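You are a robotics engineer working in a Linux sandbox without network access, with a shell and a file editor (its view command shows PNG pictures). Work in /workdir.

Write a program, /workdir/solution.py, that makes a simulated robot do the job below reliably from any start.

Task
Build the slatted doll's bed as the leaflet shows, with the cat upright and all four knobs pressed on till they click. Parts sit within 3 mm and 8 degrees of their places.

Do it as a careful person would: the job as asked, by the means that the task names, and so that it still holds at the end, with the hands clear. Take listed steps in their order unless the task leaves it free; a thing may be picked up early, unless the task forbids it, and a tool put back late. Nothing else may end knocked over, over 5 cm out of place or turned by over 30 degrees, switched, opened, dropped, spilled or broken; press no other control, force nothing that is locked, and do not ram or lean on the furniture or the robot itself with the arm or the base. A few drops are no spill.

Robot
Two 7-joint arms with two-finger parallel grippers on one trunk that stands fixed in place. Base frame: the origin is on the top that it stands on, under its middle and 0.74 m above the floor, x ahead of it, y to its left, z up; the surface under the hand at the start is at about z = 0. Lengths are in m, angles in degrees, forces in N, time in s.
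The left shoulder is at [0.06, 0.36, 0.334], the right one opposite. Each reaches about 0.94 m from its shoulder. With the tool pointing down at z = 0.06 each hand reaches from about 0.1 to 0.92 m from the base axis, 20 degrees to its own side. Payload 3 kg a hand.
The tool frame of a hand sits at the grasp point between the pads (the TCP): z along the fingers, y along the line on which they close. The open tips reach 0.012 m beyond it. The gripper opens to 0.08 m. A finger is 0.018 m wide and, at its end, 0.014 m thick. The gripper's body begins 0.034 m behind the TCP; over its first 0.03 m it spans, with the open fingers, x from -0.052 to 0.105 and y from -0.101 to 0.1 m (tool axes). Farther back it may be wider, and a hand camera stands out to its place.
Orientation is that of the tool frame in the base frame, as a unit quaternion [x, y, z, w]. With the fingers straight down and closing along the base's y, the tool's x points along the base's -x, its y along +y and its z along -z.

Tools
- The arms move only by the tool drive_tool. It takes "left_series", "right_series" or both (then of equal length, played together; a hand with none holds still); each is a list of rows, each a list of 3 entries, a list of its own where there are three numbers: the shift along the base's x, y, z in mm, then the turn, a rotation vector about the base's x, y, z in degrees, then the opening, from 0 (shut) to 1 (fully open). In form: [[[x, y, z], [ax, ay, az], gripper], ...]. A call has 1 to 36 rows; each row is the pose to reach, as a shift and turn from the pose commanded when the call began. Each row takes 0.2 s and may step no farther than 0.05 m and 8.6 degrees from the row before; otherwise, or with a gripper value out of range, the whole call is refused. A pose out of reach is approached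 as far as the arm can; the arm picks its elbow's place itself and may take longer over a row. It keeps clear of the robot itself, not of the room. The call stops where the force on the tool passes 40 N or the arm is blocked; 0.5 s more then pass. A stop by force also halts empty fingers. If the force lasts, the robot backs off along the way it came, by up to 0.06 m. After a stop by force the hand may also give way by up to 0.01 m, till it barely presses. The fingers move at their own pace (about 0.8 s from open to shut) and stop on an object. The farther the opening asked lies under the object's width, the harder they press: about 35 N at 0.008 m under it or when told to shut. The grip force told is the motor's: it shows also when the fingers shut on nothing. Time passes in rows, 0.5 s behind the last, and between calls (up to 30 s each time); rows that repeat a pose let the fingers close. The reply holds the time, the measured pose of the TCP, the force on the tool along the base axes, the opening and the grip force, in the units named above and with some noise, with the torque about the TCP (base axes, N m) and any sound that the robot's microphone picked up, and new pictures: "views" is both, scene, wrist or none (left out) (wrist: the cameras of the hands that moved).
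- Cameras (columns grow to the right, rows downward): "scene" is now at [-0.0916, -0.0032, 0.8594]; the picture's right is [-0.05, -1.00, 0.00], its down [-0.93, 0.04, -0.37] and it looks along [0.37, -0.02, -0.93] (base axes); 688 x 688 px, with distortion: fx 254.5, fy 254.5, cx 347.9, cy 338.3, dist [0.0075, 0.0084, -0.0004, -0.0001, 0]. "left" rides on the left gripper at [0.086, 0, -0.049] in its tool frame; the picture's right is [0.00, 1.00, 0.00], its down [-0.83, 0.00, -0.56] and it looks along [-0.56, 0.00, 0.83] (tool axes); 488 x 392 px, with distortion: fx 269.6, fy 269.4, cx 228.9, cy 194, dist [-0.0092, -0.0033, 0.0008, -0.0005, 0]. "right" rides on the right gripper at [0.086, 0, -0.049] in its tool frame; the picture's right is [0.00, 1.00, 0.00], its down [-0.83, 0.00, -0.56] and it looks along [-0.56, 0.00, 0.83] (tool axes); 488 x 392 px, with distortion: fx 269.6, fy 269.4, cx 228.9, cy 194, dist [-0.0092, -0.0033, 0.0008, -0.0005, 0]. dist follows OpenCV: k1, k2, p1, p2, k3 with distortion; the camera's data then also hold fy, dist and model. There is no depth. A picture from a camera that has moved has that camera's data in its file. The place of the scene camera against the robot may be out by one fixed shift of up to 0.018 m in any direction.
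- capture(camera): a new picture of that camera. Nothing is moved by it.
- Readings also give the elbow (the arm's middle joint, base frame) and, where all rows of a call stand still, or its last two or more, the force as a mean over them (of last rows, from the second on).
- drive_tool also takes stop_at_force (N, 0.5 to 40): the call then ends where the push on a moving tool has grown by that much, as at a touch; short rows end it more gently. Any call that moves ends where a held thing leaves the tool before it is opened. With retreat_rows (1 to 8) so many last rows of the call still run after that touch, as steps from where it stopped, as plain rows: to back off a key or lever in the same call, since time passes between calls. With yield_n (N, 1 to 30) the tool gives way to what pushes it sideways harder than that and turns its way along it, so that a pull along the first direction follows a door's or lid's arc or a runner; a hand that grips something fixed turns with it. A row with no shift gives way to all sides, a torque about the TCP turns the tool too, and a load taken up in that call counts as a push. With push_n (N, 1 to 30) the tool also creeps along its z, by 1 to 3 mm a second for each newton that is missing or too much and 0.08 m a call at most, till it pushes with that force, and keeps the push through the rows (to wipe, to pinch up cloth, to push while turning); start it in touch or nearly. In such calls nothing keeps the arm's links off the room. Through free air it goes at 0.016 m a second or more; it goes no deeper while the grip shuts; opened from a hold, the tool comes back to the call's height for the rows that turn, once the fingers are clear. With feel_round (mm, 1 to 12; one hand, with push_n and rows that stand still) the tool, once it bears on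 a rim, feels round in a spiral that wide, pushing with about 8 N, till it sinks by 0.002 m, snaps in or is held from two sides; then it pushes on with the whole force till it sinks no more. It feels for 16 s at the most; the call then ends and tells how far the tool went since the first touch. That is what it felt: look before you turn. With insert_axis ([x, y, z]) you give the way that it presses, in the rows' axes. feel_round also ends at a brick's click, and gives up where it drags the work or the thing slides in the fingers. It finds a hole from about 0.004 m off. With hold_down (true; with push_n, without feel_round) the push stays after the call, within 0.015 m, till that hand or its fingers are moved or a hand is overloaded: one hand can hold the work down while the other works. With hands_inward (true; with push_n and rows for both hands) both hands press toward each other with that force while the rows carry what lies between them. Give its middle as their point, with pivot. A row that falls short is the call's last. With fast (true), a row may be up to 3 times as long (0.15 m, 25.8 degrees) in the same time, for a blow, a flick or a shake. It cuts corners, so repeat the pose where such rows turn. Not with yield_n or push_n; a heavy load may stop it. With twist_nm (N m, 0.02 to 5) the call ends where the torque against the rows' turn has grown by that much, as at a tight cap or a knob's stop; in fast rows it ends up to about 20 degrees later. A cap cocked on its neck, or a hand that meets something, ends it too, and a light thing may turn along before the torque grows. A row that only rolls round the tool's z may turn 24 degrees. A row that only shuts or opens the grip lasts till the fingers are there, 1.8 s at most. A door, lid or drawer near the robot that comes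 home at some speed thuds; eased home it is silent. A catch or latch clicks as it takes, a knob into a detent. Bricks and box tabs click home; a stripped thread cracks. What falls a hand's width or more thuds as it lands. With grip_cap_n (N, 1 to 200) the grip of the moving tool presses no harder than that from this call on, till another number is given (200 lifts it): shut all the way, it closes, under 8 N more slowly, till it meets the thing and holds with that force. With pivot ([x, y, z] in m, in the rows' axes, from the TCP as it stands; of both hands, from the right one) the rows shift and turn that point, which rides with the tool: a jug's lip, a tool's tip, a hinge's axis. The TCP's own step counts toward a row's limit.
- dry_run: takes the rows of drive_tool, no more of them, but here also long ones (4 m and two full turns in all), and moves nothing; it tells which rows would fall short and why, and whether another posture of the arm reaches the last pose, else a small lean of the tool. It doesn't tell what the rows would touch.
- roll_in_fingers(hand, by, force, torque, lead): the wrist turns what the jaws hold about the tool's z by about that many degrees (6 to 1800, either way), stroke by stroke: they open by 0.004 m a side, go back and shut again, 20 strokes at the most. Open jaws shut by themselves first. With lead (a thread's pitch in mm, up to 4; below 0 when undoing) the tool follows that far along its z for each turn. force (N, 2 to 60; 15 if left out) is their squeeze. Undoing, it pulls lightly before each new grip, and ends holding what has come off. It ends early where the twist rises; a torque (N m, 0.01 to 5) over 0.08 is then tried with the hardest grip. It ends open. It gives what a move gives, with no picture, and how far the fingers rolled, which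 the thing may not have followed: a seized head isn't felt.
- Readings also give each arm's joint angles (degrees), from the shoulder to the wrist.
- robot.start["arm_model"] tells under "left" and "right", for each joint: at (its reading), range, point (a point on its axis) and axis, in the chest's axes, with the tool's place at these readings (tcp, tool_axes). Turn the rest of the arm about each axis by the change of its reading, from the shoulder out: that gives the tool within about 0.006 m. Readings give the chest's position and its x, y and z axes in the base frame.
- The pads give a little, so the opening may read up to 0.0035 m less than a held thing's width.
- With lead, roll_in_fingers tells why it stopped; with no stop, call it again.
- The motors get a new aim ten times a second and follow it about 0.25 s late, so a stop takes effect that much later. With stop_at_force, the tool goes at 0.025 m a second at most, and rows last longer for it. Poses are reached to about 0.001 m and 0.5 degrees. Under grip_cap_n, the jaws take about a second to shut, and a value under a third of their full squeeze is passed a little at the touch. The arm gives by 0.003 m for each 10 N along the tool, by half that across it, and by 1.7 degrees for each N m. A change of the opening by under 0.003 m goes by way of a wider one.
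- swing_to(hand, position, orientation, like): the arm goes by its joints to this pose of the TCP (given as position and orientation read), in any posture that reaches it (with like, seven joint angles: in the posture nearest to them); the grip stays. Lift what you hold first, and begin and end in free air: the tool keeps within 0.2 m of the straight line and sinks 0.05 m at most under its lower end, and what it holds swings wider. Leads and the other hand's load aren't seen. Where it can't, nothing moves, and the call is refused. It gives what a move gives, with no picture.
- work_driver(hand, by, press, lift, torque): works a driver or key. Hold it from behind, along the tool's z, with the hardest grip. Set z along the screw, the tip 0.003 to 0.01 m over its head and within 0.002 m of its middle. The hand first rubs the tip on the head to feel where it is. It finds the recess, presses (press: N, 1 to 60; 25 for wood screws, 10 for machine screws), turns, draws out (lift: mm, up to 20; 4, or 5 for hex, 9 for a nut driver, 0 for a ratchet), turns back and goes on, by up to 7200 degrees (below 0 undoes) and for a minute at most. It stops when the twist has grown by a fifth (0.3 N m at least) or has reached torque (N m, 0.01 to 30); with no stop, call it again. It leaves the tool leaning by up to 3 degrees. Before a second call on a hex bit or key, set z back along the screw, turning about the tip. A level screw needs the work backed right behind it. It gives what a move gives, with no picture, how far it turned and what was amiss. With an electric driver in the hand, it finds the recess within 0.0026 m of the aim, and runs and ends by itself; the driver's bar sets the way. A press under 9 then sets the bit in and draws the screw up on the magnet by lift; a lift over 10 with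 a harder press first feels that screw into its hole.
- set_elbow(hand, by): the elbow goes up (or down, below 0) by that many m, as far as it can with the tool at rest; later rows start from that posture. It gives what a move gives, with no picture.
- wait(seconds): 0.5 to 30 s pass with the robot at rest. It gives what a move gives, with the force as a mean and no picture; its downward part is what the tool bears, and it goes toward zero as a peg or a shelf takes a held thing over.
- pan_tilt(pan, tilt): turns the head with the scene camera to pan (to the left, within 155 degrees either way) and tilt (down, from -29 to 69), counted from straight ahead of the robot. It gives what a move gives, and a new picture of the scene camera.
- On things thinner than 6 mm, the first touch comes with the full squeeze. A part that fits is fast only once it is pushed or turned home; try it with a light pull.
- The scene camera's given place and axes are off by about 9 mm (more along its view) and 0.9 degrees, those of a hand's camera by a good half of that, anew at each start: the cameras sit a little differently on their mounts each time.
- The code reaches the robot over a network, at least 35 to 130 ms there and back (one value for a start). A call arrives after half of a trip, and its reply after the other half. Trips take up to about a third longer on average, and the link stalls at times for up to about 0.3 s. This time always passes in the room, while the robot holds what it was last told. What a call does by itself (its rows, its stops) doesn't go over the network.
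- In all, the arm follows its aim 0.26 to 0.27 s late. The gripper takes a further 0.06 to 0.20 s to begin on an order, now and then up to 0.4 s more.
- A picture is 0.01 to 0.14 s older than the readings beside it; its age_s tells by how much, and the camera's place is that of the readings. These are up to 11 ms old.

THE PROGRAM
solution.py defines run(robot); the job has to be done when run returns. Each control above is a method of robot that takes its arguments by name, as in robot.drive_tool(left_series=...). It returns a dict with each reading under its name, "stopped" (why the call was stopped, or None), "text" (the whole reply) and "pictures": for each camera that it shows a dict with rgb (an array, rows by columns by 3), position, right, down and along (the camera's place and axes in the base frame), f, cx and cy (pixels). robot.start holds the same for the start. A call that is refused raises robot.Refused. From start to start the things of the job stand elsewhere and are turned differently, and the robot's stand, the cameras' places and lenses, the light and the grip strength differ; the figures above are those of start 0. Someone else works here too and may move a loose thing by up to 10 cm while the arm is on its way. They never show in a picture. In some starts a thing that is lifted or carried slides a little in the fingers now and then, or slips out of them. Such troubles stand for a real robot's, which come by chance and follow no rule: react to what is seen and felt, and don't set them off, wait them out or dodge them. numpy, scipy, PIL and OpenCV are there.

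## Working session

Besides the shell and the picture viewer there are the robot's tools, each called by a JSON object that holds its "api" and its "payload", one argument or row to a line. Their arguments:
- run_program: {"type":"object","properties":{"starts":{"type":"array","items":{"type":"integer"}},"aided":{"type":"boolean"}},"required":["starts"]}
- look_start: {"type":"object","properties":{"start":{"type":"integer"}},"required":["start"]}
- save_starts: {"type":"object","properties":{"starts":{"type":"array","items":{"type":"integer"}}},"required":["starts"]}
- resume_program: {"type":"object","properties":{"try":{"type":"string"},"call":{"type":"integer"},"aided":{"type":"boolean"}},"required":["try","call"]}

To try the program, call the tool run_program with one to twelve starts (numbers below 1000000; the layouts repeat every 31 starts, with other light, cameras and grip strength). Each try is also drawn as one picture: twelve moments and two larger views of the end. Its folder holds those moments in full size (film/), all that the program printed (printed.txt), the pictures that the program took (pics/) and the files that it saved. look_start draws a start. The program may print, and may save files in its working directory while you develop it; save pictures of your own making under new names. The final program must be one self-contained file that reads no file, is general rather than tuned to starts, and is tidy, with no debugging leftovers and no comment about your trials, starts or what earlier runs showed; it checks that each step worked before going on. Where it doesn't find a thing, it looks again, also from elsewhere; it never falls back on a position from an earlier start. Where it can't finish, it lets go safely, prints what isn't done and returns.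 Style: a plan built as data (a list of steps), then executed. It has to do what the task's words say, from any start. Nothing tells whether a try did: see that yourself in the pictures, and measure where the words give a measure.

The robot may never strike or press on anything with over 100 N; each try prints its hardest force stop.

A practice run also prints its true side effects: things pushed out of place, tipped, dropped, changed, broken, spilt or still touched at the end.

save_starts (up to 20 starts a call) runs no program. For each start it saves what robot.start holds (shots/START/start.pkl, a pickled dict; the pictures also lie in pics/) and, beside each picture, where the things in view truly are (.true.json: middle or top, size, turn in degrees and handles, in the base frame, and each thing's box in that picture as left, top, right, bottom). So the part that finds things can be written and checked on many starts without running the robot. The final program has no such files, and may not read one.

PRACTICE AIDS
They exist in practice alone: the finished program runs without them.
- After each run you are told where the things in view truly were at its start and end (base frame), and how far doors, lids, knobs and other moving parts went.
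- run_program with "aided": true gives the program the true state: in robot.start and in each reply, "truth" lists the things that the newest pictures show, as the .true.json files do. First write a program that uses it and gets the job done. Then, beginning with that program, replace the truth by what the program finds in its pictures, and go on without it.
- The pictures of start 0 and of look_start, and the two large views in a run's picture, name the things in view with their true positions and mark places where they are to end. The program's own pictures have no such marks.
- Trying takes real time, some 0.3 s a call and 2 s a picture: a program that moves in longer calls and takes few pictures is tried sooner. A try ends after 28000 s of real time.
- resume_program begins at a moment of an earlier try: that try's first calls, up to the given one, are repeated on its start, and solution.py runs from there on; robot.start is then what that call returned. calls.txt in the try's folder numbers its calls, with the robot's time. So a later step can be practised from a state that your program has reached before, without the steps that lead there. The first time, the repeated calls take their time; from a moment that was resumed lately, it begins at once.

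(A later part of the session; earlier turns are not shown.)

{"api": "run_program", "payload": {
  "starts": [15,21,27,30,3102,3107,3109,3111,3112,3118,6208,6219]
}}

```text
start 15: the program ran to its end; ended at 427 s after 230 calls; force stops 0; side effects: none; picture: runs/029_start15/film.png
truly, at the start (base frame, m): doll bed frame middle [0.223, 0.059, 0.025], turned 150.0 degrees; bed lath middle [0.306, -0.123, 0.006], turned -89.0 degrees; bed lath middle [0.305, -0.166, 0.006], turned -91.0 degrees; bed lath middle [0.225, -0.207, 0.006], turned -91.0 degrees; bed lath middle [0.285, -0.271, 0.006], turned -81.0 degrees; bed lath middle [0.307, -0.335, 0.006], turned -80.0 degrees; headboard slat middle [0.355, 0.399, 0.06], turned -98.0 degrees; headboard slat middle [0.348, 0.347, 0.06], turned -98.0 degrees; headboard slat middle [0.34, 0.296, 0.06], turned -98.0 degrees; headboard slat middle [0.333, 0.244, 0.06], turned -98.0 degrees; footboard panel middle [0.283, 0.333, 0.04], turned -98.0 degrees; tall bed post middle [0.417, 0.39, 0.069], turned -98.0 degrees; tall bed post middle [0.409, 0.338, 0.069], turned -98.0 degrees; head rail middle [0.433, -0.304, 0.008], turned -179.0 degrees; short bed post middle [0.261, 0.502, 0.043], turned 133.0 degrees; short bed post middle [0.184, 0.29, 0.043], turned -74.0 degrees
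truly, at the end (base frame, m): doll bed frame middle [0.225, 0.058, 0.025], turned 150.0 degrees; bed lath middle [0.26, 0.039, 0.05], turned 150.0 degrees; bed lath middle [0.19, 0.078, 0.05], turned -30.0 degrees; bed lath middle [0.225, -0.207, 0.006], turned -91.0 degrees; bed lath middle [0.285, -0.271, 0.006], turned -81.0 degrees; bed lath middle [0.295, 0.019, 0.05], turned 150.0 degrees; headboard slat middle [0.355, 0.399, 0.06], turned -98.0 degrees; headboard slat middle [0.348, 0.347, 0.06], turned -98.0 degrees; headboard slat middle [0.34, 0.296, 0.06], turned -98.0 degrees; headboard slat middle [0.333, 0.244, 0.06], turned -98.0 degrees; footboard panel middle [0.283, 0.333, 0.04], turned -98.0 degrees; tall bed post middle [0.417, 0.39, 0.069], turned -98.0 degrees; tall bed post middle [0.409, 0.338, 0.069], turned -98.0 degrees; head rail middle [0.433, -0.304, 0.008], turned -179.0 degrees; short bed post middle [0.184, 0.29, 0.043], turned -74.0 degrees; foot rail middle [0.492, -0.21, 0.008], turned 2.0 degrees
Stopped: a lath is not where it was.
Not done: lay the laths in the frame; stand the tall posts at the head; stand the slats between them; put the head rail on; stand the short posts at the foot; stand the cat panel between them; put the foot rail on; press the ball knobs on at the head; press the flat knobs on at the foot.

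start 21: the program ran to its end; ended at 629 s after 312 calls; force stops 6, the hardest at 54 N; side effects: none; picture: runs/029_start21/film.png
truly, at the start (base frame, m): doll bed frame middle [0.343, 0.335, 0.025], turned -93.0 degrees; bed lath middle [0.435, 0.071, 0.006], turned -9.0 degrees; bed lath middle [0.078, 0.219, 0.006], turned -135.0 degrees; bed lath middle [0.281, 0.077, 0.006], turned -84.0 degrees; bed lath middle [0.322, 0.004, 0.006], turned -92.0 degrees; bed lath middle [0.288, -0.054, 0.006], turned 103.0 degrees; headboard slat middle [0.236, 0.746, 0.06], turned -78.0 degrees; headboard slat middle [0.247, 0.695, 0.06], turned -78.0 degrees; headboard slat middle [0.258, 0.644, 0.06], turned -78.0 degrees; headboard slat middle [0.269, 0.594, 0.06], turned -78.0 degrees; footboard panel middle [0.191, 0.66, 0.04], turned -78.0 degrees; tall bed post middle [0.296, 0.759, 0.069], turned -78.0 degrees; tall bed post middle [0.307, 0.708, 0.069], turned -78.0 degrees; head rail middle [0.543, 0.073, 0.008], turned 30.0 degrees; short bed post middle [0.328, 0.503, 0.043], turned -72.0 degrees; short bed post middle [0.194, 0.344, 0.043], turned 85.0 degrees
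truly, at the end (base frame, m): doll bed frame middle [0.337, 0.327, 0.025], turned -92.0 degrees; bed lath middle [0.338, 0.327, 0.05], turned -92.0 degrees; bed lath middle [0.325, 0.331, 0.006], turned -92.0 degrees; bed lath middle [0.334, 0.247, 0.05], turned 88.0 degrees; bed lath middle [0.336, 0.287, 0.05], turned 88.0 degrees; bed lath middle [0.339, 0.367, 0.05], turned 88.0 degrees; head rail middle [0.543, 0.073, 0.008], turned 30.0 degrees; short bed post middle [0.465, -0.075, 0.043], turned 90.0 degrees; foot rail middle [0.478, 0.413, 0.008], turned -171.0 degrees; ball knob middle [0.183, 0.253, 0.017], turned -74.0 degrees; flat knob middle [0.485, 0.278, 0.009], turned 14.0 degrees; flat knob middle [0.248, 0.147, 0.009], turned 112.0 degrees
Stopped: the left arm did not get there (stopped (left hand): the force on the tool passed its limit at 54 N (the readings are from after the stop); the commanded pose is now the measured one).
Not done: lay the laths in the frame; stand the tall posts at the head; stand the slats between them; put the head rail on; stand the short posts at the foot; stand the cat panel between them; put the foot rail on; press the ball knobs on at the head; press the flat knobs on at the foot.

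start 27: the program ran to its end; ended at 1511 s after 692 calls; force stops 0; side effects: none; picture: runs/029_start27/film.png
truly, at the start (base frame, m): doll bed frame middle [0.315, 0.37, 0.025], turned -90.0 degrees; bed lath middle [0.149, 0.207, 0.006], turned 24.0 degrees; bed lath middle [0.287, 0.136, 0.006], turned -103.0 degrees; bed lath middle [0.303, 0.079, 0.006], turned -89.0 degrees; bed lath middle [0.208, 0.021, 0.006], turned -79.0 degrees; bed lath middle [0.287, -0.047, 0.006], turned 94.0 degrees; headboard slat middle [0.325, 0.72, 0.06], turned -90.0 degrees; headboard slat middle [0.325, 0.668, 0.06], turned -90.0 degrees; headboard slat middle [0.325, 0.616, 0.06], turned -90.0 degrees; headboard slat middle [0.325, 0.564, 0.06], turned -90.0 degrees; footboard panel middle [0.263, 0.645, 0.04], turned -90.0 degrees; tall bed post middle [0.387, 0.72, 0.069], turned -90.0 degrees; tall bed post middle [0.387, 0.668, 0.069], turned -90.0 degrees; head rail middle [0.473, 0.074, 0.008], turned -11.0 degrees; short bed post middle [0.208, 0.759, 0.043], turned -21.0 degrees; short bed post middle [0.153, 0.602, 0.043], turned 35.0 degrees
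truly, at the end (base frame, m): doll bed frame middle [0.395, 0.213, 0.025], turned -91.0 degrees; bed lath middle [0.395, 0.213, 0.05], turned 89.0 degrees; bed lath middle [0.395, 0.254, 0.05], turned -91.0 degrees; bed lath middle [0.395, 0.293, 0.05], turned -91.0 degrees; bed lath middle [0.393, 0.134, 0.05], turned -91.0 degrees; bed lath middle [0.394, 0.173, 0.05], turned 89.0 degrees; headboard slat middle [0.409, 0.33, 0.088], turned -91.0 degrees; headboard slat middle [0.382, 0.33, 0.088], turned -91.0 degrees; headboard slat middle [0.355, 0.33, 0.088], turned -90.0 degrees; headboard slat middle [0.436, 0.33, 0.088], turned -91.0 degrees; footboard panel middle [0.393, 0.096, 0.068], turned -1.0 degrees; tall bed post middle [0.468, 0.33, 0.098], turned -91.0 degrees; tall bed post middle [0.324, 0.33, 0.098], turned -91.0 degrees; head rail middle [0.396, 0.33, 0.143], turned 90.0 degrees; short bed post middle [0.465, 0.096, 0.078], turned 179.0 degrees; short bed post middle [0.322, 0.097, 0.078], turned -91.0 degrees
The bed is built.

start 30: the program ran to its end; ended at 2253 s after 1155 calls; force stops 0; side effects: none; picture: runs/029_start30/film.png
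truly, at the start (base frame, m): doll bed frame middle [0.315, 0.07, 0.025], turned -90.0 degrees; bed lath middle [0.298, -0.101, 0.006], turned -82.0 degrees; bed lath middle [0.106, 0.012, 0.006], turned 151.0 degrees; bed lath middle [0.178, -0.193, 0.006], turned -94.0 degrees; bed lath middle [0.313, -0.252, 0.006], turned -101.0 degrees; bed lath middle [0.224, -0.352, 0.006], turned -71.0 degrees; headboard slat middle [0.315, 0.419, 0.06], turned -87.0 degrees; headboard slat middle [0.318, 0.367, 0.06], turned -87.0 degrees; headboard slat middle [0.32, 0.315, 0.06], turned -87.0 degrees; headboard slat middle [0.323, 0.263, 0.06], turned -87.0 degrees; footboard panel middle [0.257, 0.341, 0.04], turned -87.0 degrees; tall bed post middle [0.377, 0.422, 0.069], turned -87.0 degrees; tall bed post middle [0.38, 0.37, 0.069], turned -87.0 degrees; head rail middle [0.421, -0.176, 0.008], turned -3.0 degrees; short bed post middle [0.186, 0.133, 0.043], turned 107.0 degrees; short bed post middle [0.243, 0.489, 0.043], turned 48.0 degrees
truly, at the end (base frame, m): doll bed frame middle [0.313, 0.063, 0.025], turned -90.0 degrees; bed lath middle [0.314, 0.023, 0.05], turned -90.0 degrees; bed lath middle [0.314, 0.143, 0.05], turned 90.0 degrees; bed lath middle [0.314, 0.103, 0.05], turned -90.0 degrees; bed lath middle [0.313, 0.063, 0.05], turned -90.0 degrees; bed lath middle [0.313, -0.017, 0.05], turned -90.0 degrees; headboard slat middle [0.3, 0.18, 0.088], turned 90.0 degrees; headboard slat middle [0.327, 0.18, 0.088], turned -90.0 degrees; headboard slat middle [0.274, 0.18, 0.088], turned -90.0 degrees; headboard slat middle [0.354, 0.179, 0.088], turned -91.0 degrees; tall bed post middle [0.242, 0.18, 0.098], turned -90.0 degrees; tall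 bed post middle [0.386, 0.179, 0.098], turned 0.0 degrees; head rail middle [0.314, 0.18, 0.143], turned 89.0 degrees; short bed post middle [0.241, -0.054, 0.078], turned 90.0 degrees; foot rail middle [0.313, -0.055, 0.103], turned -90.0 degrees; ball knob middle [0.055, 0.237, 0.017], turned 155.0 degrees
Stopped: the hand did not get down to a ball knob (stopped in row 10 (right hand): the force on the tool changed by as much as was asked; the commanded pose now lies on the row's line, as far along as the tool got).
Not done: press the ball knobs on at the head; press the flat knobs on at the foot.

start 3102: the program ran to its end; ended at 1051 s after 573 calls; force stops 0; side effects: none; picture: runs/029_start3102/film.png
truly, at the start (base frame, m): doll bed frame middle [0.315, -0.03, 0.025], turned -90.0 degrees; bed lath middle [0.33, -0.207, 0.006], turned -97.0 degrees; bed lath middle [0.24, -0.26, 0.006], turned -89.0 degrees; bed lath middle [0.266, -0.325, 0.006], turned -87.0 degrees; bed lath middle [0.329, -0.376, 0.006], turned -87.0 degrees; bed lath middle [0.302, -0.435, 0.006], turned -106.0 degrees; headboard slat middle [0.317, 0.309, 0.06], turned -95.0 degrees; headboard slat middle [0.313, 0.257, 0.06], turned -95.0 degrees; headboard slat middle [0.309, 0.205, 0.06], turned -95.0 degrees; headboard slat middle [0.305, 0.153, 0.06], turned -95.0 degrees; footboard panel middle [0.25, 0.239, 0.04], turned -95.0 degrees; tall bed post middle [0.379, 0.304, 0.069], turned -95.0 degrees; tall bed post middle [0.375, 0.252, 0.069], turned -95.0 degrees; head rail middle [0.46, -0.317, 0.008], turned 3.0 degrees; short bed post middle [0.209, 0.334, 0.011], turned 111.0 degrees; short bed post middle [0.079, 0.15, 0.043],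 turned 105.0 degrees
truly, at the end (base frame, m): doll bed frame middle [0.316, -0.026, 0.025], turned -91.0 degrees; bed lath middle [0.317, -0.027, 0.05], turned -91.0 degrees; bed lath middle [0.317, 0.054, 0.05], turned -91.0 degrees; bed lath middle [0.317, 0.014, 0.05], turned -91.0 degrees; bed lath middle [0.316, -0.066, 0.05], turned 89.0 degrees; bed lath middle [0.316, -0.107, 0.05], turned -91.0 degrees; headboard slat middle [0.331, 0.09, 0.088], turned -91.0 degrees; headboard slat middle [0.277, 0.091, 0.088], turned -91.0 degrees; headboard slat middle [0.358, 0.09, 0.088], turned -91.0 degrees; headboard slat middle [0.304, 0.091, 0.088], turned -91.0 degrees; footboard panel middle [0.316, -0.143, 0.068], turned -1.0 degrees; tall bed post middle [0.245, 0.091, 0.098], turned -1.0 degrees; tall bed post middle [0.39, 0.09, 0.098], turned -91.0 degrees; head rail middle [0.317, 0.091, 0.143], turned 90.0 degrees; short bed post middle [0.243, -0.142, 0.078], turned 89.0 degrees; short bed post middle [0.387, -0.144, 0.078], turned 179.0 degrees
The bed is built.

start 3107: the program ran to its end; ended at 922 s after 493 calls; force stops 0; side effects: none; picture: runs/029_start3107/film.png
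truly, at the start (base frame, m): doll bed frame middle [0.201, 0.026, 0.025], turned -2.0 degrees; bed lath middle [0.317, -0.119, 0.006], turned -81.0 degrees; bed lath middle [0.317, -0.168, 0.006], turned -90.0 degrees; bed lath middle [0.305, -0.217, 0.006], turned -90.0 degrees; bed lath middle [0.266, -0.313, 0.006], turned -105.0 degrees; bed lath middle [0.15, -0.193, 0.006], turned 9.0 degrees; headboard slat middle [0.347, 0.422, 0.06], turned -88.0 degrees; headboard slat middle [0.348, 0.37, 0.06], turned -88.0 degrees; headboard slat middle [0.35, 0.318, 0.06], turned -88.0 degrees; headboard slat middle [0.351, 0.266, 0.06], turned -88.0 degrees; footboard panel middle [0.287, 0.346, 0.04], turned -88.0 degrees; tall bed post middle [0.409, 0.424, 0.069], turned -88.0 degrees; tall bed post middle [0.41, 0.372, 0.069], turned -88.0 degrees; head rail middle [0.443, -0.208, 0.008], turned -4.0 degrees; short bed post middle [0.249, 0.184, 0.043], turned -60.0 degrees; short bed post middle [0.172, 0.202, 0.043], turned 72.0 degrees
truly, at the end (base frame, m): doll bed frame middle [0.233, 0.022, 0.025], turned -4.0 degrees; bed lath middle [0.273, 0.019, 0.05], turned 176.0 degrees; bed lath middle [0.312, 0.016, 0.05], turned 176.0 degrees; bed lath middle [0.192, 0.025, 0.05], turned -4.0 degrees; bed lath middle [0.233, 0.023, 0.05], turned 176.0 degrees; bed lath middle [0.153, 0.028, 0.05], turned -4.0 degrees; headboard slat middle [0.119, 0.071, 0.088], turned 176.0 degrees; headboard slat middle [0.113, -0.01, 0.088], turned -5.0 degrees; headboard slat middle [0.115, 0.017, 0.088], turned -5.0 degrees; headboard slat middle [0.117, 0.044, 0.088], turned -4.0 degrees; footboard panel middle [0.349, 0.014, 0.068], turned 86.0 degrees; tall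 bed post middle [0.111, -0.041, 0.098], turned -4.0 degrees; tall bed post middle [0.122, 0.103, 0.098], turned -4.0 degrees; head rail middle [0.116, 0.031, 0.143], turned -4.0 degrees; short bed post middle [0.354, 0.086, 0.078], turned -4.0 degrees; short bed post middle [0.344, -0.058, 0.078], turned 86.0 degrees
The bed is built.

start 3109: the program ran to its end; ended at 2750 s after 1477 calls; force stops 0; side effects: none; picture: runs/029_start3109/film.png
truly, at the start (base frame, m): doll bed frame middle [0.314, 0.053, 0.025], turned -92.0 degrees; bed lath middle [0.269, -0.117, 0.006], turned -92.0 degrees; bed lath middle [0.098, -0.14, 0.006], turned 105.0 degrees; bed lath middle [0.332, -0.185, 0.006], turned -92.0 degrees; bed lath middle [0.125, -0.234, 0.006], turned -88.0 degrees; bed lath middle [0.516, -0.217, 0.006], turned -77.0 degrees; headboard slat middle [0.267, 0.396, 0.06], turned -93.0 degrees; headboard slat middle [0.264, 0.344, 0.06], turned -93.0 degrees; headboard slat middle [0.261, 0.292, 0.06], turned -93.0 degrees; headboard slat middle [0.258, 0.24, 0.06], turned -93.0 degrees; footboard panel middle [0.201, 0.325, 0.04], turned -93.0 degrees; tall bed post middle [0.329, 0.392, 0.069], turned -93.0 degrees; tall bed post middle [0.326, 0.34, 0.069], turned -93.0 degrees; head rail middle [0.461, -0.334, 0.008], turned -101.0 degrees; short bed post middle [0.179, 0.038, 0.043], turned -95.0 degrees; short bed post middle [0.337, 0.455, 0.043], turned -66.0 degrees
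truly, at the end (base frame, m): doll bed frame middle [0.315, 0.051, 0.025], turned -93.0 degrees; bed lath middle [0.315, 0.05, 0.05], turned 87.0 degrees; bed lath middle [0.319, 0.131, 0.05], turned 87.0 degrees; bed lath middle [0.313, 0.011, 0.05], turned 87.0 degrees; bed lath middle [0.31, -0.029, 0.05], turned -93.0 degrees; bed lath middle [0.317, 0.091, 0.05], turned -93.0 degrees; headboard slat middle [0.361, 0.166, 0.088], turned 87.0 degrees; headboard slat middle [0.28, 0.17, 0.088], turned -93.0 degrees; headboard slat middle [0.334, 0.167, 0.088], turned -93.0 degrees; headboard slat middle [0.307, 0.168, 0.088], turned -93.0 degrees; footboard panel middle [0.27, 0.654, 0.003], turned -170.0 degrees; tall bed post middle [0.393, 0.164, 0.098], turned -3.0 degrees; tall bed post middle [0.249, 0.172, 0.098], turned -93.0 degrees; head rail middle [0.322, 0.168, 0.143], turned 87.0 degrees; short bed post middle [0.38, -0.07, 0.078], turned 177.0 degrees; short bed post middle [0.237, -0.063, 0.078], turned -93.0 degrees
Stopped: no hand can bring a panel to its seat.
Not done: stand the cat panel between them; put the foot rail on; press the ball knobs on at the head; press the flat knobs on at the foot.

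start 3111: the program ran to its end; ended at 509 s after 250 calls; force stops 0; side effects: none; picture: runs/029_start3111/film.png
truly, at the start (base frame, m): doll bed frame middle [0.28, 0.05, 0.025], turned -16.0 degrees; bed lath middle [0.26, -0.156, 0.006], turned -76.0 degrees; bed lath middle [0.47, -0.029, 0.006], turned 13.0 degrees; bed lath middle [0.296, -0.234, 0.006], turned -94.0 degrees; bed lath middle [0.307, -0.309, 0.006], turned 83.0 degrees; bed lath middle [0.407, -0.371, 0.006], turned 90.0 degrees; headboard slat middle [0.263, 0.434, 0.06], turned -83.0 degrees; headboard slat middle [0.269, 0.382, 0.06], turned -83.0 degrees; headboard slat middle [0.275, 0.331, 0.06], turned -83.0 degrees; headboard slat middle [0.281, 0.279, 0.06], turned -83.0 degrees; footboard panel middle [0.21, 0.352, 0.04], turned -83.0 degrees; tall bed post middle [0.324, 0.441, 0.069], turned -83.0 degrees; tall bed post middle [0.33, 0.39, 0.069], turned -83.0 degrees; head rail middle [0.427, -0.255, 0.008], turned -5.0 degrees; short bed post middle [0.268, 0.198, 0.043], turned -8.0 degrees; short bed post middle [0.381, 0.498, 0.043], turned 171.0 degrees
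truly, at the end (base frame, m): doll bed frame middle [0.28, 0.05, 0.025], turned -16.0 degrees; bed lath middle [0.28, 0.049, 0.05], turned -16.0 degrees; bed lath middle [0.47, -0.029, 0.006], turned 13.0 degrees; bed lath middle [0.318, 0.038, 0.05], turned 164.0 degrees; bed lath middle [0.307, -0.309, 0.006], turned 83.0 degrees; bed lath middle [0.242, 0.061, 0.05], turned 164.0 degrees; headboard slat middle [0.273, 0.413, 0.06], turned -82.0 degrees; headboard slat middle [0.28, 0.361, 0.06], turned -83.0 degrees; headboard slat middle [0.287, 0.31, 0.06], turned -83.0 degrees; headboard slat middle [0.293, 0.258, 0.06], turned -83.0 degrees; footboard panel middle [0.221, 0.331, 0.04], turned -83.0 degrees; tall bed post middle [0.334, 0.422, 0.069], turned -82.0 degrees; tall bed post middle [0.342, 0.37, 0.069], turned -82.0 degrees; head rail middle [0.427, -0.255, 0.008], turned -5.0 degrees; short bed post middle [0.268, 0.198, 0.043], turned -8.0 degrees; short bed post middle [0.381, 0.498, 0.043], turned 171.0 degrees
Stopped: a lath is not where it was.
Not done: lay the laths in the frame; stand the tall posts at the head; stand the slats between them; put the head rail on; stand the short posts at the foot; stand the cat panel between them; put the foot rail on; press the ball knobs on at the head; press the flat knobs on at the foot.

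start 3112: the program ran to its end; ended at 1220 s after 484 calls; force stops 0; side effects: none; picture: runs/029_start3112/film.png
truly, at the start (base frame, m): doll bed frame middle [0.265, 0.52, 0.025], turned -90.0 degrees; bed lath middle [0.392, 0.463, 0.006], turned 179.0 degrees; bed lath middle [0.082, 0.522, 0.006], turned 28.0 degrees; bed lath middle [0.256, 0.2, 0.006], turned -76.0 degrees; bed lath middle [0.017, 0.208, 0.006], turned -26.0 degrees; bed lath middle [0.194, 0.092, 0.006], turned 85.0 degrees; headboard slat middle [0.155, 0.875, 0.06], turned -90.0 degrees; headboard slat middle [0.156, 0.823, 0.06], turned -90.0 degrees; headboard slat middle [0.156, 0.771, 0.06], turned -90.0 degrees; headboard slat middle [0.156, 0.719, 0.06], turned -90.0 degrees; footboard panel middle [0.094, 0.8, 0.04], turned -90.0 degrees; tall bed post middle [0.217, 0.876, 0.069], turned -90.0 degrees; tall bed post middle [0.218, 0.824, 0.069], turned -90.0 degrees; head rail middle [0.375, 0.272, 0.008], turned 170.0 degrees; short bed post middle [0.06, 0.659, 0.043], turned 28.0 degrees; short bed post middle [0.332, 0.939, 0.043], turned -24.0 degrees
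truly, at the end (base frame, m): doll bed frame middle [0.271, 0.541, 0.025], turned -92.0 degrees; bed lath middle [0.392, 0.463, 0.006], turned 179.0 degrees; bed lath middle [0.273, 0.581, 0.05], turned -92.0 degrees; bed lath middle [0.274, 0.622, 0.05], turned 88.0 degrees; bed lath middle [0.242, 0.484, 0.006], turned 82.0 degrees; bed lath middle [0.27, 0.541, 0.05], turned 88.0 degrees; headboard slat middle [0.156, 0.719, 0.06], turned -90.0 degrees; head rail middle [0.375, 0.272, 0.008], turned 170.0 degrees; short bed post middle [0.06, 0.659, 0.043], turned 28.0 degrees; foot rail middle [0.524, 0.16, 0.008], turned 112.0 degrees; flat knob middle [0.384, 0.59, 0.009], turned 44.0 degrees
Stopped: no hand can bring a lath to its seat.
Not done: lay the laths in the frame; stand the tall posts at the head; stand the slats between them; put the head rail on; stand the short posts at the foot; stand the cat panel between them; put the foot rail on; press the ball knobs on at the head; press the flat knobs on at the foot.

start 3118: the program ran to its end; ended at 1071 s after 580 calls; force stops 0; side effects: none; picture: runs/029_start3118/film.png
truly, at the start (base frame, m): doll bed frame middle [0.355, 0.047, 0.025], turned -92.0 degrees; bed lath middle [0.133, -0.102, 0.006], turned 7.0 degrees; bed lath middle [0.265, -0.125, 0.006], turned 87.0 degrees; bed lath middle [0.249, -0.371, 0.006], turned 89.0 degrees; bed lath middle [0.246, -0.213, 0.006], turned -97.0 degrees; bed lath middle [0.199, -0.289, 0.006], turned -84.0 degrees; headboard slat middle [0.333, 0.451, 0.06], turned -103.0 degrees; headboard slat middle [0.321, 0.4, 0.06], turned -103.0 degrees; headboard slat middle [0.309, 0.349, 0.06], turned -103.0 degrees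; headboard slat middle [0.297, 0.299, 0.06], turned -103.0 degrees; footboard panel middle [0.255, 0.392, 0.04], turned -103.0 degrees; tall bed post middle [0.393, 0.437, 0.069], turned -103.0 degrees; tall bed post middle [0.381, 0.386, 0.069], turned -103.0 degrees; head rail middle [0.447, -0.209, 0.008], turned 0.0 degrees; short bed post middle [0.159, 0.213, 0.043], turned 122.0 degrees; foot rail middle [0.547, -0.29, 0.008], turned -34.0 degrees
truly, at the end (base frame, m): doll bed frame middle [0.356, 0.044, 0.025], turned -91.0 degrees; bed lath middle [0.357, 0.084, 0.05], turned -91.0 degrees; bed lath middle [0.355, 0.005, 0.05], turned -91.0 degrees; bed lath middle [0.356, 0.044, 0.05], turned 89.0 degrees; bed lath middle [0.355, -0.035, 0.05], turned 89.0 degrees; bed lath middle [0.357, 0.124, 0.05], turned -91.0 degrees; headboard slat middle [0.345, 0.161, 0.088], turned -91.0 degrees; headboard slat middle [0.398, 0.16, 0.088], turned -91.0 degrees; headboard slat middle [0.372, 0.161, 0.088], turned -91.0 degrees; footboard panel middle [0.353, -0.073, 0.068], turned 179.0 degrees; tall bed post middle [0.286, 0.163, 0.098], turned -179.0 degrees; tall bed post middle [0.43, 0.16, 0.098], turned 91.0 degrees; head rail middle [0.358, 0.161, 0.143], turned -91.0 degrees; short bed post middle [0.426, -0.074, 0.078], turned 179.0 degrees; short bed post middle [0.282, -0.071, 0.078], turned -91.0 degrees; foot rail middle [0.354, -0.073, 0.103], turned -91.0 degrees
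The bed is built.

start 6208: the program ran to its end; ended at 1209 s after 614 calls; force stops 0; side effects: none; picture: runs/029_start6208/film.png
truly, at the start (base frame, m): doll bed frame middle [0.285, 0.165, 0.025], turned -103.0 degrees; bed lath middle [0.321, -0.027, 0.006], turned -91.0 degrees; bed lath middle [0.3, -0.065, 0.006], turned -88.0 degrees; bed lath middle [0.326, -0.104, 0.006], turned -90.0 degrees; bed lath middle [0.163, -0.186, 0.006], turned 40.0 degrees; bed lath middle [0.342, -0.211, 0.006], turned 48.0 degrees; headboard slat middle [0.292, 0.511, 0.06], turned -86.0 degrees; headboard slat middle [0.295, 0.459, 0.06], turned -86.0 degrees; headboard slat middle [0.298, 0.407, 0.06], turned -86.0 degrees; headboard slat middle [0.301, 0.355, 0.06], turned -86.0 degrees; tall bed post middle [0.353, 0.515, 0.069], turned -86.0 degrees; tall bed post middle [0.357, 0.463, 0.069], turned -86.0 degrees; head rail middle [0.436, -0.096, 0.008], turned -3.0 degrees; short bed post middle [0.448, 0.287, 0.043], turned 58.0 degrees; foot rail middle [0.568, -0.057, 0.008], turned 90.0 degrees; ball knob middle [0.46, 0.425, 0.017], turned 176.0 degrees
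truly, at the end (base frame, m): doll bed frame middle [0.275, 0.16, 0.025], turned -103.0 degrees; bed lath middle [0.257, 0.082, 0.05], turned 77.0 degrees; bed lath middle [0.275, 0.159, 0.05], turned 77.0 degrees; bed lath middle [0.293, 0.237, 0.05], turned -103.0 degrees; bed lath middle [0.266, 0.12, 0.05], turned -103.0 degrees; bed lath middle [0.284, 0.199, 0.05], turned 77.0 degrees; headboard slat middle [0.288, 0.277, 0.088], turned -103.0 degrees; headboard slat middle [0.262, 0.283, 0.088], turned -103.0 degrees; headboard slat middle [0.341, 0.264, 0.088], turned 77.0 degrees; headboard slat middle [0.315, 0.271, 0.088], turned -103.0 degrees; footboard panel middle [0.248, 0.046, 0.068], turned 167.0 degrees; tall bed post middle [0.372, 0.257, 0.098], turned 167.0 degrees; tall bed post middle [0.232, 0.289, 0.098], turned -13.0 degrees; head rail middle [0.302, 0.273, 0.143], turned -103.0 degrees; short bed post middle [0.318, 0.029, 0.078], turned 77.0 degrees; short bed post middle [0.178, 0.062, 0.078], turned 167.0 degrees
The bed is built.

start 6219: the program ran to its end; ended at 1416 s after 743 calls; force stops 0; side effects: none; picture: runs/029_start6219/film.png
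truly, at the start (base frame, m): doll bed frame middle [0.315, 0.07, 0.025], turned -90.0 degrees; bed lath middle [0.154, 0.046, 0.006], turned -19.0 degrees; bed lath middle [0.301, -0.167, 0.006], turned -89.0 degrees; bed lath middle [0.286, -0.224, 0.006], turned -93.0 degrees; bed lath middle [0.268, -0.266, 0.006], turned -90.0 degrees; bed lath middle [0.29, -0.342, 0.006], turned -105.0 degrees; headboard slat middle [0.292, 0.407, 0.06], turned -95.0 degrees; headboard slat middle [0.287, 0.356, 0.06], turned -95.0 degrees; headboard slat middle [0.283, 0.304, 0.06], turned -95.0 degrees; headboard slat middle [0.278, 0.252, 0.06], turned -95.0 degrees; footboard panel middle [0.223, 0.338, 0.04], turned -95.0 degrees; tall bed post middle [0.353, 0.402, 0.069], turned -95.0 degrees; tall bed post middle [0.349, 0.35, 0.069], turned -95.0 degrees; head rail middle [0.415, -0.299, 0.008], turned 176.0 degrees; short bed post middle [0.49, 0.472, 0.043], turned 103.0 degrees; short bed post middle [0.436, 0.348, 0.043], turned -146.0 degrees
truly, at the end (base frame, m): doll bed frame middle [0.31, 0.072, 0.025], turned -91.0 degrees; bed lath middle [0.311, 0.111, 0.05], turned 89.0 degrees; bed lath middle [0.31, 0.072, 0.05], turned 89.0 degrees; bed lath middle [0.309, -0.008, 0.05], turned 89.0 degrees; bed lath middle [0.312, 0.151, 0.05], turned -91.0 degrees; bed lath middle [0.309, 0.032, 0.05], turned -91.0 degrees; headboard slat middle [0.353, 0.188, 0.088], turned -91.0 degrees; headboard slat middle [0.299, 0.189, 0.088], turned -91.0 degrees; headboard slat middle [0.325, 0.188, 0.088], turned -91.0 degrees; headboard slat middle [0.272, 0.189, 0.088], turned -91.0 degrees; footboard panel middle [0.405, -0.16, 0.003], turned -3.0 degrees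; tall bed post middle [0.24, 0.19, 0.098], turned -1.0 degrees; tall bed post middle [0.384, 0.187, 0.098], turned 179.0 degrees; head rail middle [0.313, 0.189, 0.143], turned -91.0 degrees; short bed post middle [0.38, -0.047, 0.078], turned 89.0 degrees; short bed post middle [0.236, -0.044, 0.078], turned 89.0 degrees
Stopped: no hand can bring a panel to its seat.
Not done: stand the cat panel between them; put the foot rail on; press the ball knobs on at the head; press the flat knobs on at the foot.
```

```bash
cd /workdir; for s in 15 3111 21; do echo "== $s"; cut -c1-230 runs/029_start$s/log.txt | head -40; done
```

```text
== 15
calibrated 0.98 8 85.1

lath [-40.   0.] l 85 c3.8 seen 0.64 p0.89 s1.0 [-1.1 -0.2] seen 0.67 p0.93 s1.0 [-3.   0.4] w-0.7  | frame 0.95 [ 0.2 -0.1] 0.05 > [-0.  -0.   0.5] 
lath [40.  0.] r 131 c2.7 seen 0.67 p0.92 s1.0 [0.  0.3] seen 0.75 p0.93 s1.0 [0. 0.] w-1.1  | frame 0.93 [-0.6  0.3] 0.04 > [-0.2  0.7  0.2] 
lath [-80.   0.] l 166 c3.5 seen 0.50 p0.48 s1.0 [0.2 0.3] lead seen 0.72 p0.94 s1.0 [0.3 0.3] w-1.1  | frame 0.98 [ 0.4 -0. ] 0.1 > [-0.1 -0.1  4.5] feel 5 [ 0.5  0.6 -0.2] 
lath [0. 0.] l 212 c4.5 seen 0.34 p0.26 s1.0 [0.1 0.6]
 ! Misplaced('a lath is not where it was') 217.2 [ 0.28  -0.237  0.084]
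  fallen lath [0.83] (array([ 0.285, -0.271,  0.006]), array([0., 0., 1.]))

lath [0. 0.] l 237 c4.5 seen 0.34 p0.26 s1.0 [0.8 0.3]
 ! Misplaced('a lath is not where it was') 242.5 [ 0.28  -0.236  0.084]
  fallen lath [0.89] (array([ 0.285, -0.271,  0.006]), array([0., 0., 1.]))

lath [0. 0.] l 263 c4.6 seen 0.34 p0.26 s1.0 [-0.1  1. ]
 ! Misplaced('a lath is not where it was') 268.0 [ 0.279 -0.236  0.083]
  fallen lath [0.8] (array([ 0.285, -0.271,  0.006]), array([0., 0., 1.]))

lath [0. 0.] l 288 c4.5 seen 0.35 p0.26 s1.0 [0.2 0.5]
 ! Misplaced('a lath is not where it was') 293.3 [ 0.28  -0.236  0.084]
  fallen lath [0.81] (array([ 0.285, -0.271,  0.006]), array([0., 0., 1.]))

lath [0. 0.] l 313 c4.6 seen 0.34 p0.26 s1.0 [0.6 0.6]
 ! Misplaced('a lath is not where it was') 318.2 [ 0.28  -0.236  0.083]
  fallen lath [0.85] (array([ 0.285, -0.271,  0.006]), array([0., 0., 1.]))

lath [0. 0.] l 339 c4.5 seen 0.34 p0.26 s1.0 [0.1 1. ]
 ! Misplaced('a lath is not where it was') 343.9 [ 0.28  -0.237  0.084]
  fallen lath [0.87] (array([ 0.285, -0.271,  0.006]), array([0., 0., 1.]))

lath [0. 0.] l 364 c4.6 seen 0.34 p0.27 s1.0 [0.6 0.9]
 ! Misplaced('a lath is not where it was') 369.3 [ 0.28  -0.237  0.084]
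  fallen lath [0.85] (array([ 0.285, -0.271,  0.006]), array([0., 0., 1.]))

lath [0. 0.] l 390 c4.6 seen 0.35 p0.26 s1.0 [ 0.2 -0.4]
 ! Misplaced('a lath is not where it was') 394.3 [ 0.279 -0.237  0.084]
  fallen lath [0.85] (array([ 0.285, -0.271,  0.006]), array([0., 0., 1.]))

lath [0. 0.] l 414 c4.5 seen 0.34 p0.26 s1.0 [-0.3  0.6]
 ! Misplaced('a lath is not where it was') 419.5 [ 0.28  -0.237  0.083]
== 3111
calibrated 0.97 8 85.6

DRAG holder [ 15. -26.   0.] slat r 86 c11.6 seen 0.72 p0.94 s0.9 [ 2.2 -4.1] seen 0.64 p0.95 s0.9 [-2.8  4.1] w-0.5  slid [ 14.4 -24.8   0. ] [-2.1  3.3  0.1] None
lath [-40.   0.] r 161 c3.1 seen 0.61 p0.90 s1.0 [ 0.  -0.1] seen 0.54 p0.93 s1.0 [-0.8 -0.6] w-0.6  | frame 0.92 [ 0.2 -0.3] 0.0 > [ 0.1 -0.  -0.1] 
lath [40.  0.] l 195 c0.4 seen 0.55 p0.61 s1.0 [ 0.1 -0.8] seen 0.57 p0.93 s1.0 [ 0.1 -0. ] w-0.7  | frame 0.94 [-0.  -0.1] 0.07 > [-0.6 -0.2  0.1] 
lath [0. 0.] l 236 c1.5 seen 0.73 p0.93 s1.0 [0.5 0.1] seen 0.65 p0.94 s1.0 [-0.3 -0.4] w-0.8  | frame 0.93 [-0.  0.] 0.02 > [ 0.2  0.  -0.3] 
lath [80.  0.] l 263 c3.2 seen 0.31 p0.20 s1.0 [-0.3  0.2]
 ! Misplaced('a lath is not where it was') 268.9 [ 0.311 -0.274  0.084]
  fallen lath [0.83] (array([ 0.307, -0.309,  0.006]), array([0., 0., 1.]))

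lath [80.  0.] l 293 c3.2 seen 0.31 p0.20 s1.0 [-0.2  0.2]
 ! Misplaced('a lath is not where it was') 298.6 [ 0.311 -0.274  0.083]
  fallen lath [0.86] (array([ 0.307, -0.309,  0.006]), array([0., 0., 1.]))

lath [80.  0.] l 323 c3.3 seen 0.31 p0.20 s1.0 [0.2 0.9]
 ! Misplaced('a lath is not where it was') 327.8 [ 0.311 -0.274  0.083]
  fallen lath [0.84] (array([ 0.307, -0.309,  0.006]), array([0., 0., 1.]))

lath [80.  0.] l 352 c3.2 seen 0.31 p0.20 s1.0 [-0.1  0.1]
 ! Misplaced('a lath is not where it was') 356.8 [ 0.311 -0.275  0.084]
  fallen lath [0.83] (array([ 0.307, -0.309,  0.006]), array([0., 0., 1.]))

lath [80.  0.] l 381 c3.3 seen 0.30 p0.19 s1.0 [ 0.9 -0.7]
 ! Misplaced('a lath is not where it was') 386.1 [ 0.311 -0.274  0.083]
  fallen lath [0.85] (array([ 0.307, -0.309,  0.006]), array([0., 0., 1.]))

lath [80.  0.] l 411 c3.3 seen 0.31 p0.20 s1.0 [0.5 0.6]
 ! Misplaced('a lath is not where it was') 415.2 [ 0.311 -0.274  0.084]
  fallen lath [0.84] (array([ 0.307, -0.309,  0.006]), array([0., 0., 1.]))

lath [80.  0.] l 439 c3.3 seen 0.32 p0.20 s1.0 [-0.5 -0.6]
 ! Misplaced('a lath is not where it was') 444.4 [ 0.311 -0.275  0.084]
  fallen lath [0.87] (array([ 0.307, -0.309,  0.006]), array([0., 0., 1.]))

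lath [80.  0.] l 469 c3.3 seen 0.31 p0.20 s1.0 [0.5 0.1]
 ! Misplaced('a lath is not where it was') 473.6 [ 0.311 -0.274  0.083]
  fallen lath [0.9] (array([ 0.307, -0.309,  0.006]), array([0., 0., 1.]))

lath [80.  0.] l 498 c3.2 seen 0.32 p0.20 s1.0 [0.1 0.3]
 ! Misplaced('a lath is not where it was') 502.7 [ 0.311 -0.274  0.084]
== 21
calibrated 0.97 8 90.5

short post rest r 90 c6.8 seen 0.67 p0.90 s1.0 [-0.8  0.2] seen 0.68 p0.93 s1.0 [-1.  -0.5] w0.0  down [-0.   0.3  0.2]
lath [0. 0.] r 139 c7.4 seen 0.76 p0.83 s0.9 [-1.6 -1. ] w-1.1  | frame 0.91 [-1.  -0.6] 0.02 > [ 0.4 -0.6 -0.2] 
lath [40.  0.] r 183 c1.5 seen 0.74 p0.94 s1.0 [-0.8 -0. ] seen 0.63 p0.94 s1.0 [-0.  -0.1] w-0.6  | frame 0.94 [0.5 0.3] 0.06 > [0.4 0.3 0.2] 
lath [-40.   0.] r 214 c2.2 seen 0.72 p0.92 s1.0 [-0.3  0.2] seen 0.62 p0.89 s1.0 [-0.5 -0.2] w-1.2  | frame 0.91 [0.4 0.8] 0.08 > [-0.   0.3  5.1] feel 3 [ 0.6 -0.9  0.1] 
lath [80.  0.] r 244 c2.3 seen 0.75 p0.89 s1.0 [-0.6 -0.4] seen 0.61 p0.89 s1.0 [-0.3  0.1] w-1.3  | frame 0.93 [-0.7 -0.8] 0.06 > [ 0.1 -0.1  2.7] feel 7 [-4.6 -0.9  1.8] 
 CHECK frame 0.96 | 0.19 [-0.1  3.4  4.7] 4.8 | 0.65 [-0.2  0.1  0.4] 0.7 | 0.70 [-0.1  0.3 -1. ] 1.9 | 0.70 [-0.7 -0.4 -0.9] 1.0
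 CHECK frame 0.93 | 0.07 [-0.1  1.5  0.6] 2.3
 CHECK frame 0.93 | 0.10 [ 0.   0.1 -4.2] 5.1 | 0.14 [ -1.4  -1.2 -11.6] 19.0 ALL painted 0.27
 ! Misplaced('a lath is not in its seat') 289.5 [0.36  0.349 0.167]
  fallen lath [0.13 0.06] (array([0.403, 0.336, 0.074]), array([0., 1., 0.]))
  whole table

lath [0. 0.] r 359 c1.6 seen 0.76 p0.88 s1.0 [0.7 0.3] seen 0.72 p0.93 s1.0 [-1.  -1.5] w-0.7  | frame 0.94 [-0.7  0.3] 0.04 > [-0.1 -0.7  6.1] feel 15 [-3.8 -7.2  1.3] 
 CHECK frame 0.95 | 0.66 [-0.3  0.1  0.1] 0.1 | 0.63 [-0.1  0.4 -0.8] 1.0 | 0.68 [-0.8  0.1 -0.4] 0.6 | 0.67 [-0.2  0.5 -0.8] 0.9
lath pluck l 411 c2.0 seen 0.08 p0.00 s1.0 [-0.3 -5.3]
 ! Misplaced('a lath is not where it was') 426.3 [0.307 1.07  0.095]
  fallen lath [0.18 0.39] (array([0.242, 1.318, 0.017]), array([-0.37, -0.03,  0.93]))
  whole table

lath pluck l 494 c2.0 seen 0.41 p0.68 s1.0 [3.8 5. ]
 ! Trouble('the left arm did not get there (stopped (left hand): the force on the tool passed its limit at 45 N (the readings are from after the stop); the commanded pose is now the measured one)') 510.6 [0.242 1.003 0.096]

lath pluck l 511 c2.8 seen 0.39 p0.63 s1.0 [-1.9 -1.5]
 ! Trouble('the left arm did not get there (stopped (left hand): the force on the tool passed its limit at 45 N (the readings are from after the stop); the commanded pose is now the measured one)') 517.8 [0.236 1.019 0.083]

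lath pluck l 518 c2.8 seen 0.37 p0.65 s1.0 [-4.7 -3.9]
 ! Trouble('the left arm did not get there (stopped (left hand): the force on the tool passed its limit at 40 N (the readings are from after the stop); the commanded pose is now the measured one)') 526.4 [0.24  1.01  0.084]

lath pluck l 526 c3.9 seen 0.41 p0.69 s1.0 [-2.6  3.9]
 ! Trouble('the left arm did not get there (stopped (left hand): the force on the tool passed its limit at 49 N (the readings are from after the stop); the commanded pose is now the measured one)') 534.3 [0.236 1.012 0.086]

lath pluck l 534 c5.1 seen 0.23 p0.80 s1.0 [-1.   2.3]
 ! Trouble('the left arm did not get there (stopped (left hand): the force on the tool passed its limit at 47 N (the readings are from after the stop); the commanded pose is now the measured one)') 542.6 [0.231 1.008 0.095]

lath pluck l 543 c7.6 seen 0.08 p0.14 s1.0 [-5.8  5.6]
 ! Misplaced('a lath is not where it was') 548.4 [0.231 1.007 0.095]
  moved holder 0.22
  fallen lath [0.27 0.38] (array([0.219, 1.03 , 0.021]), array([-1.  ,  0.01,  0.05]))
```

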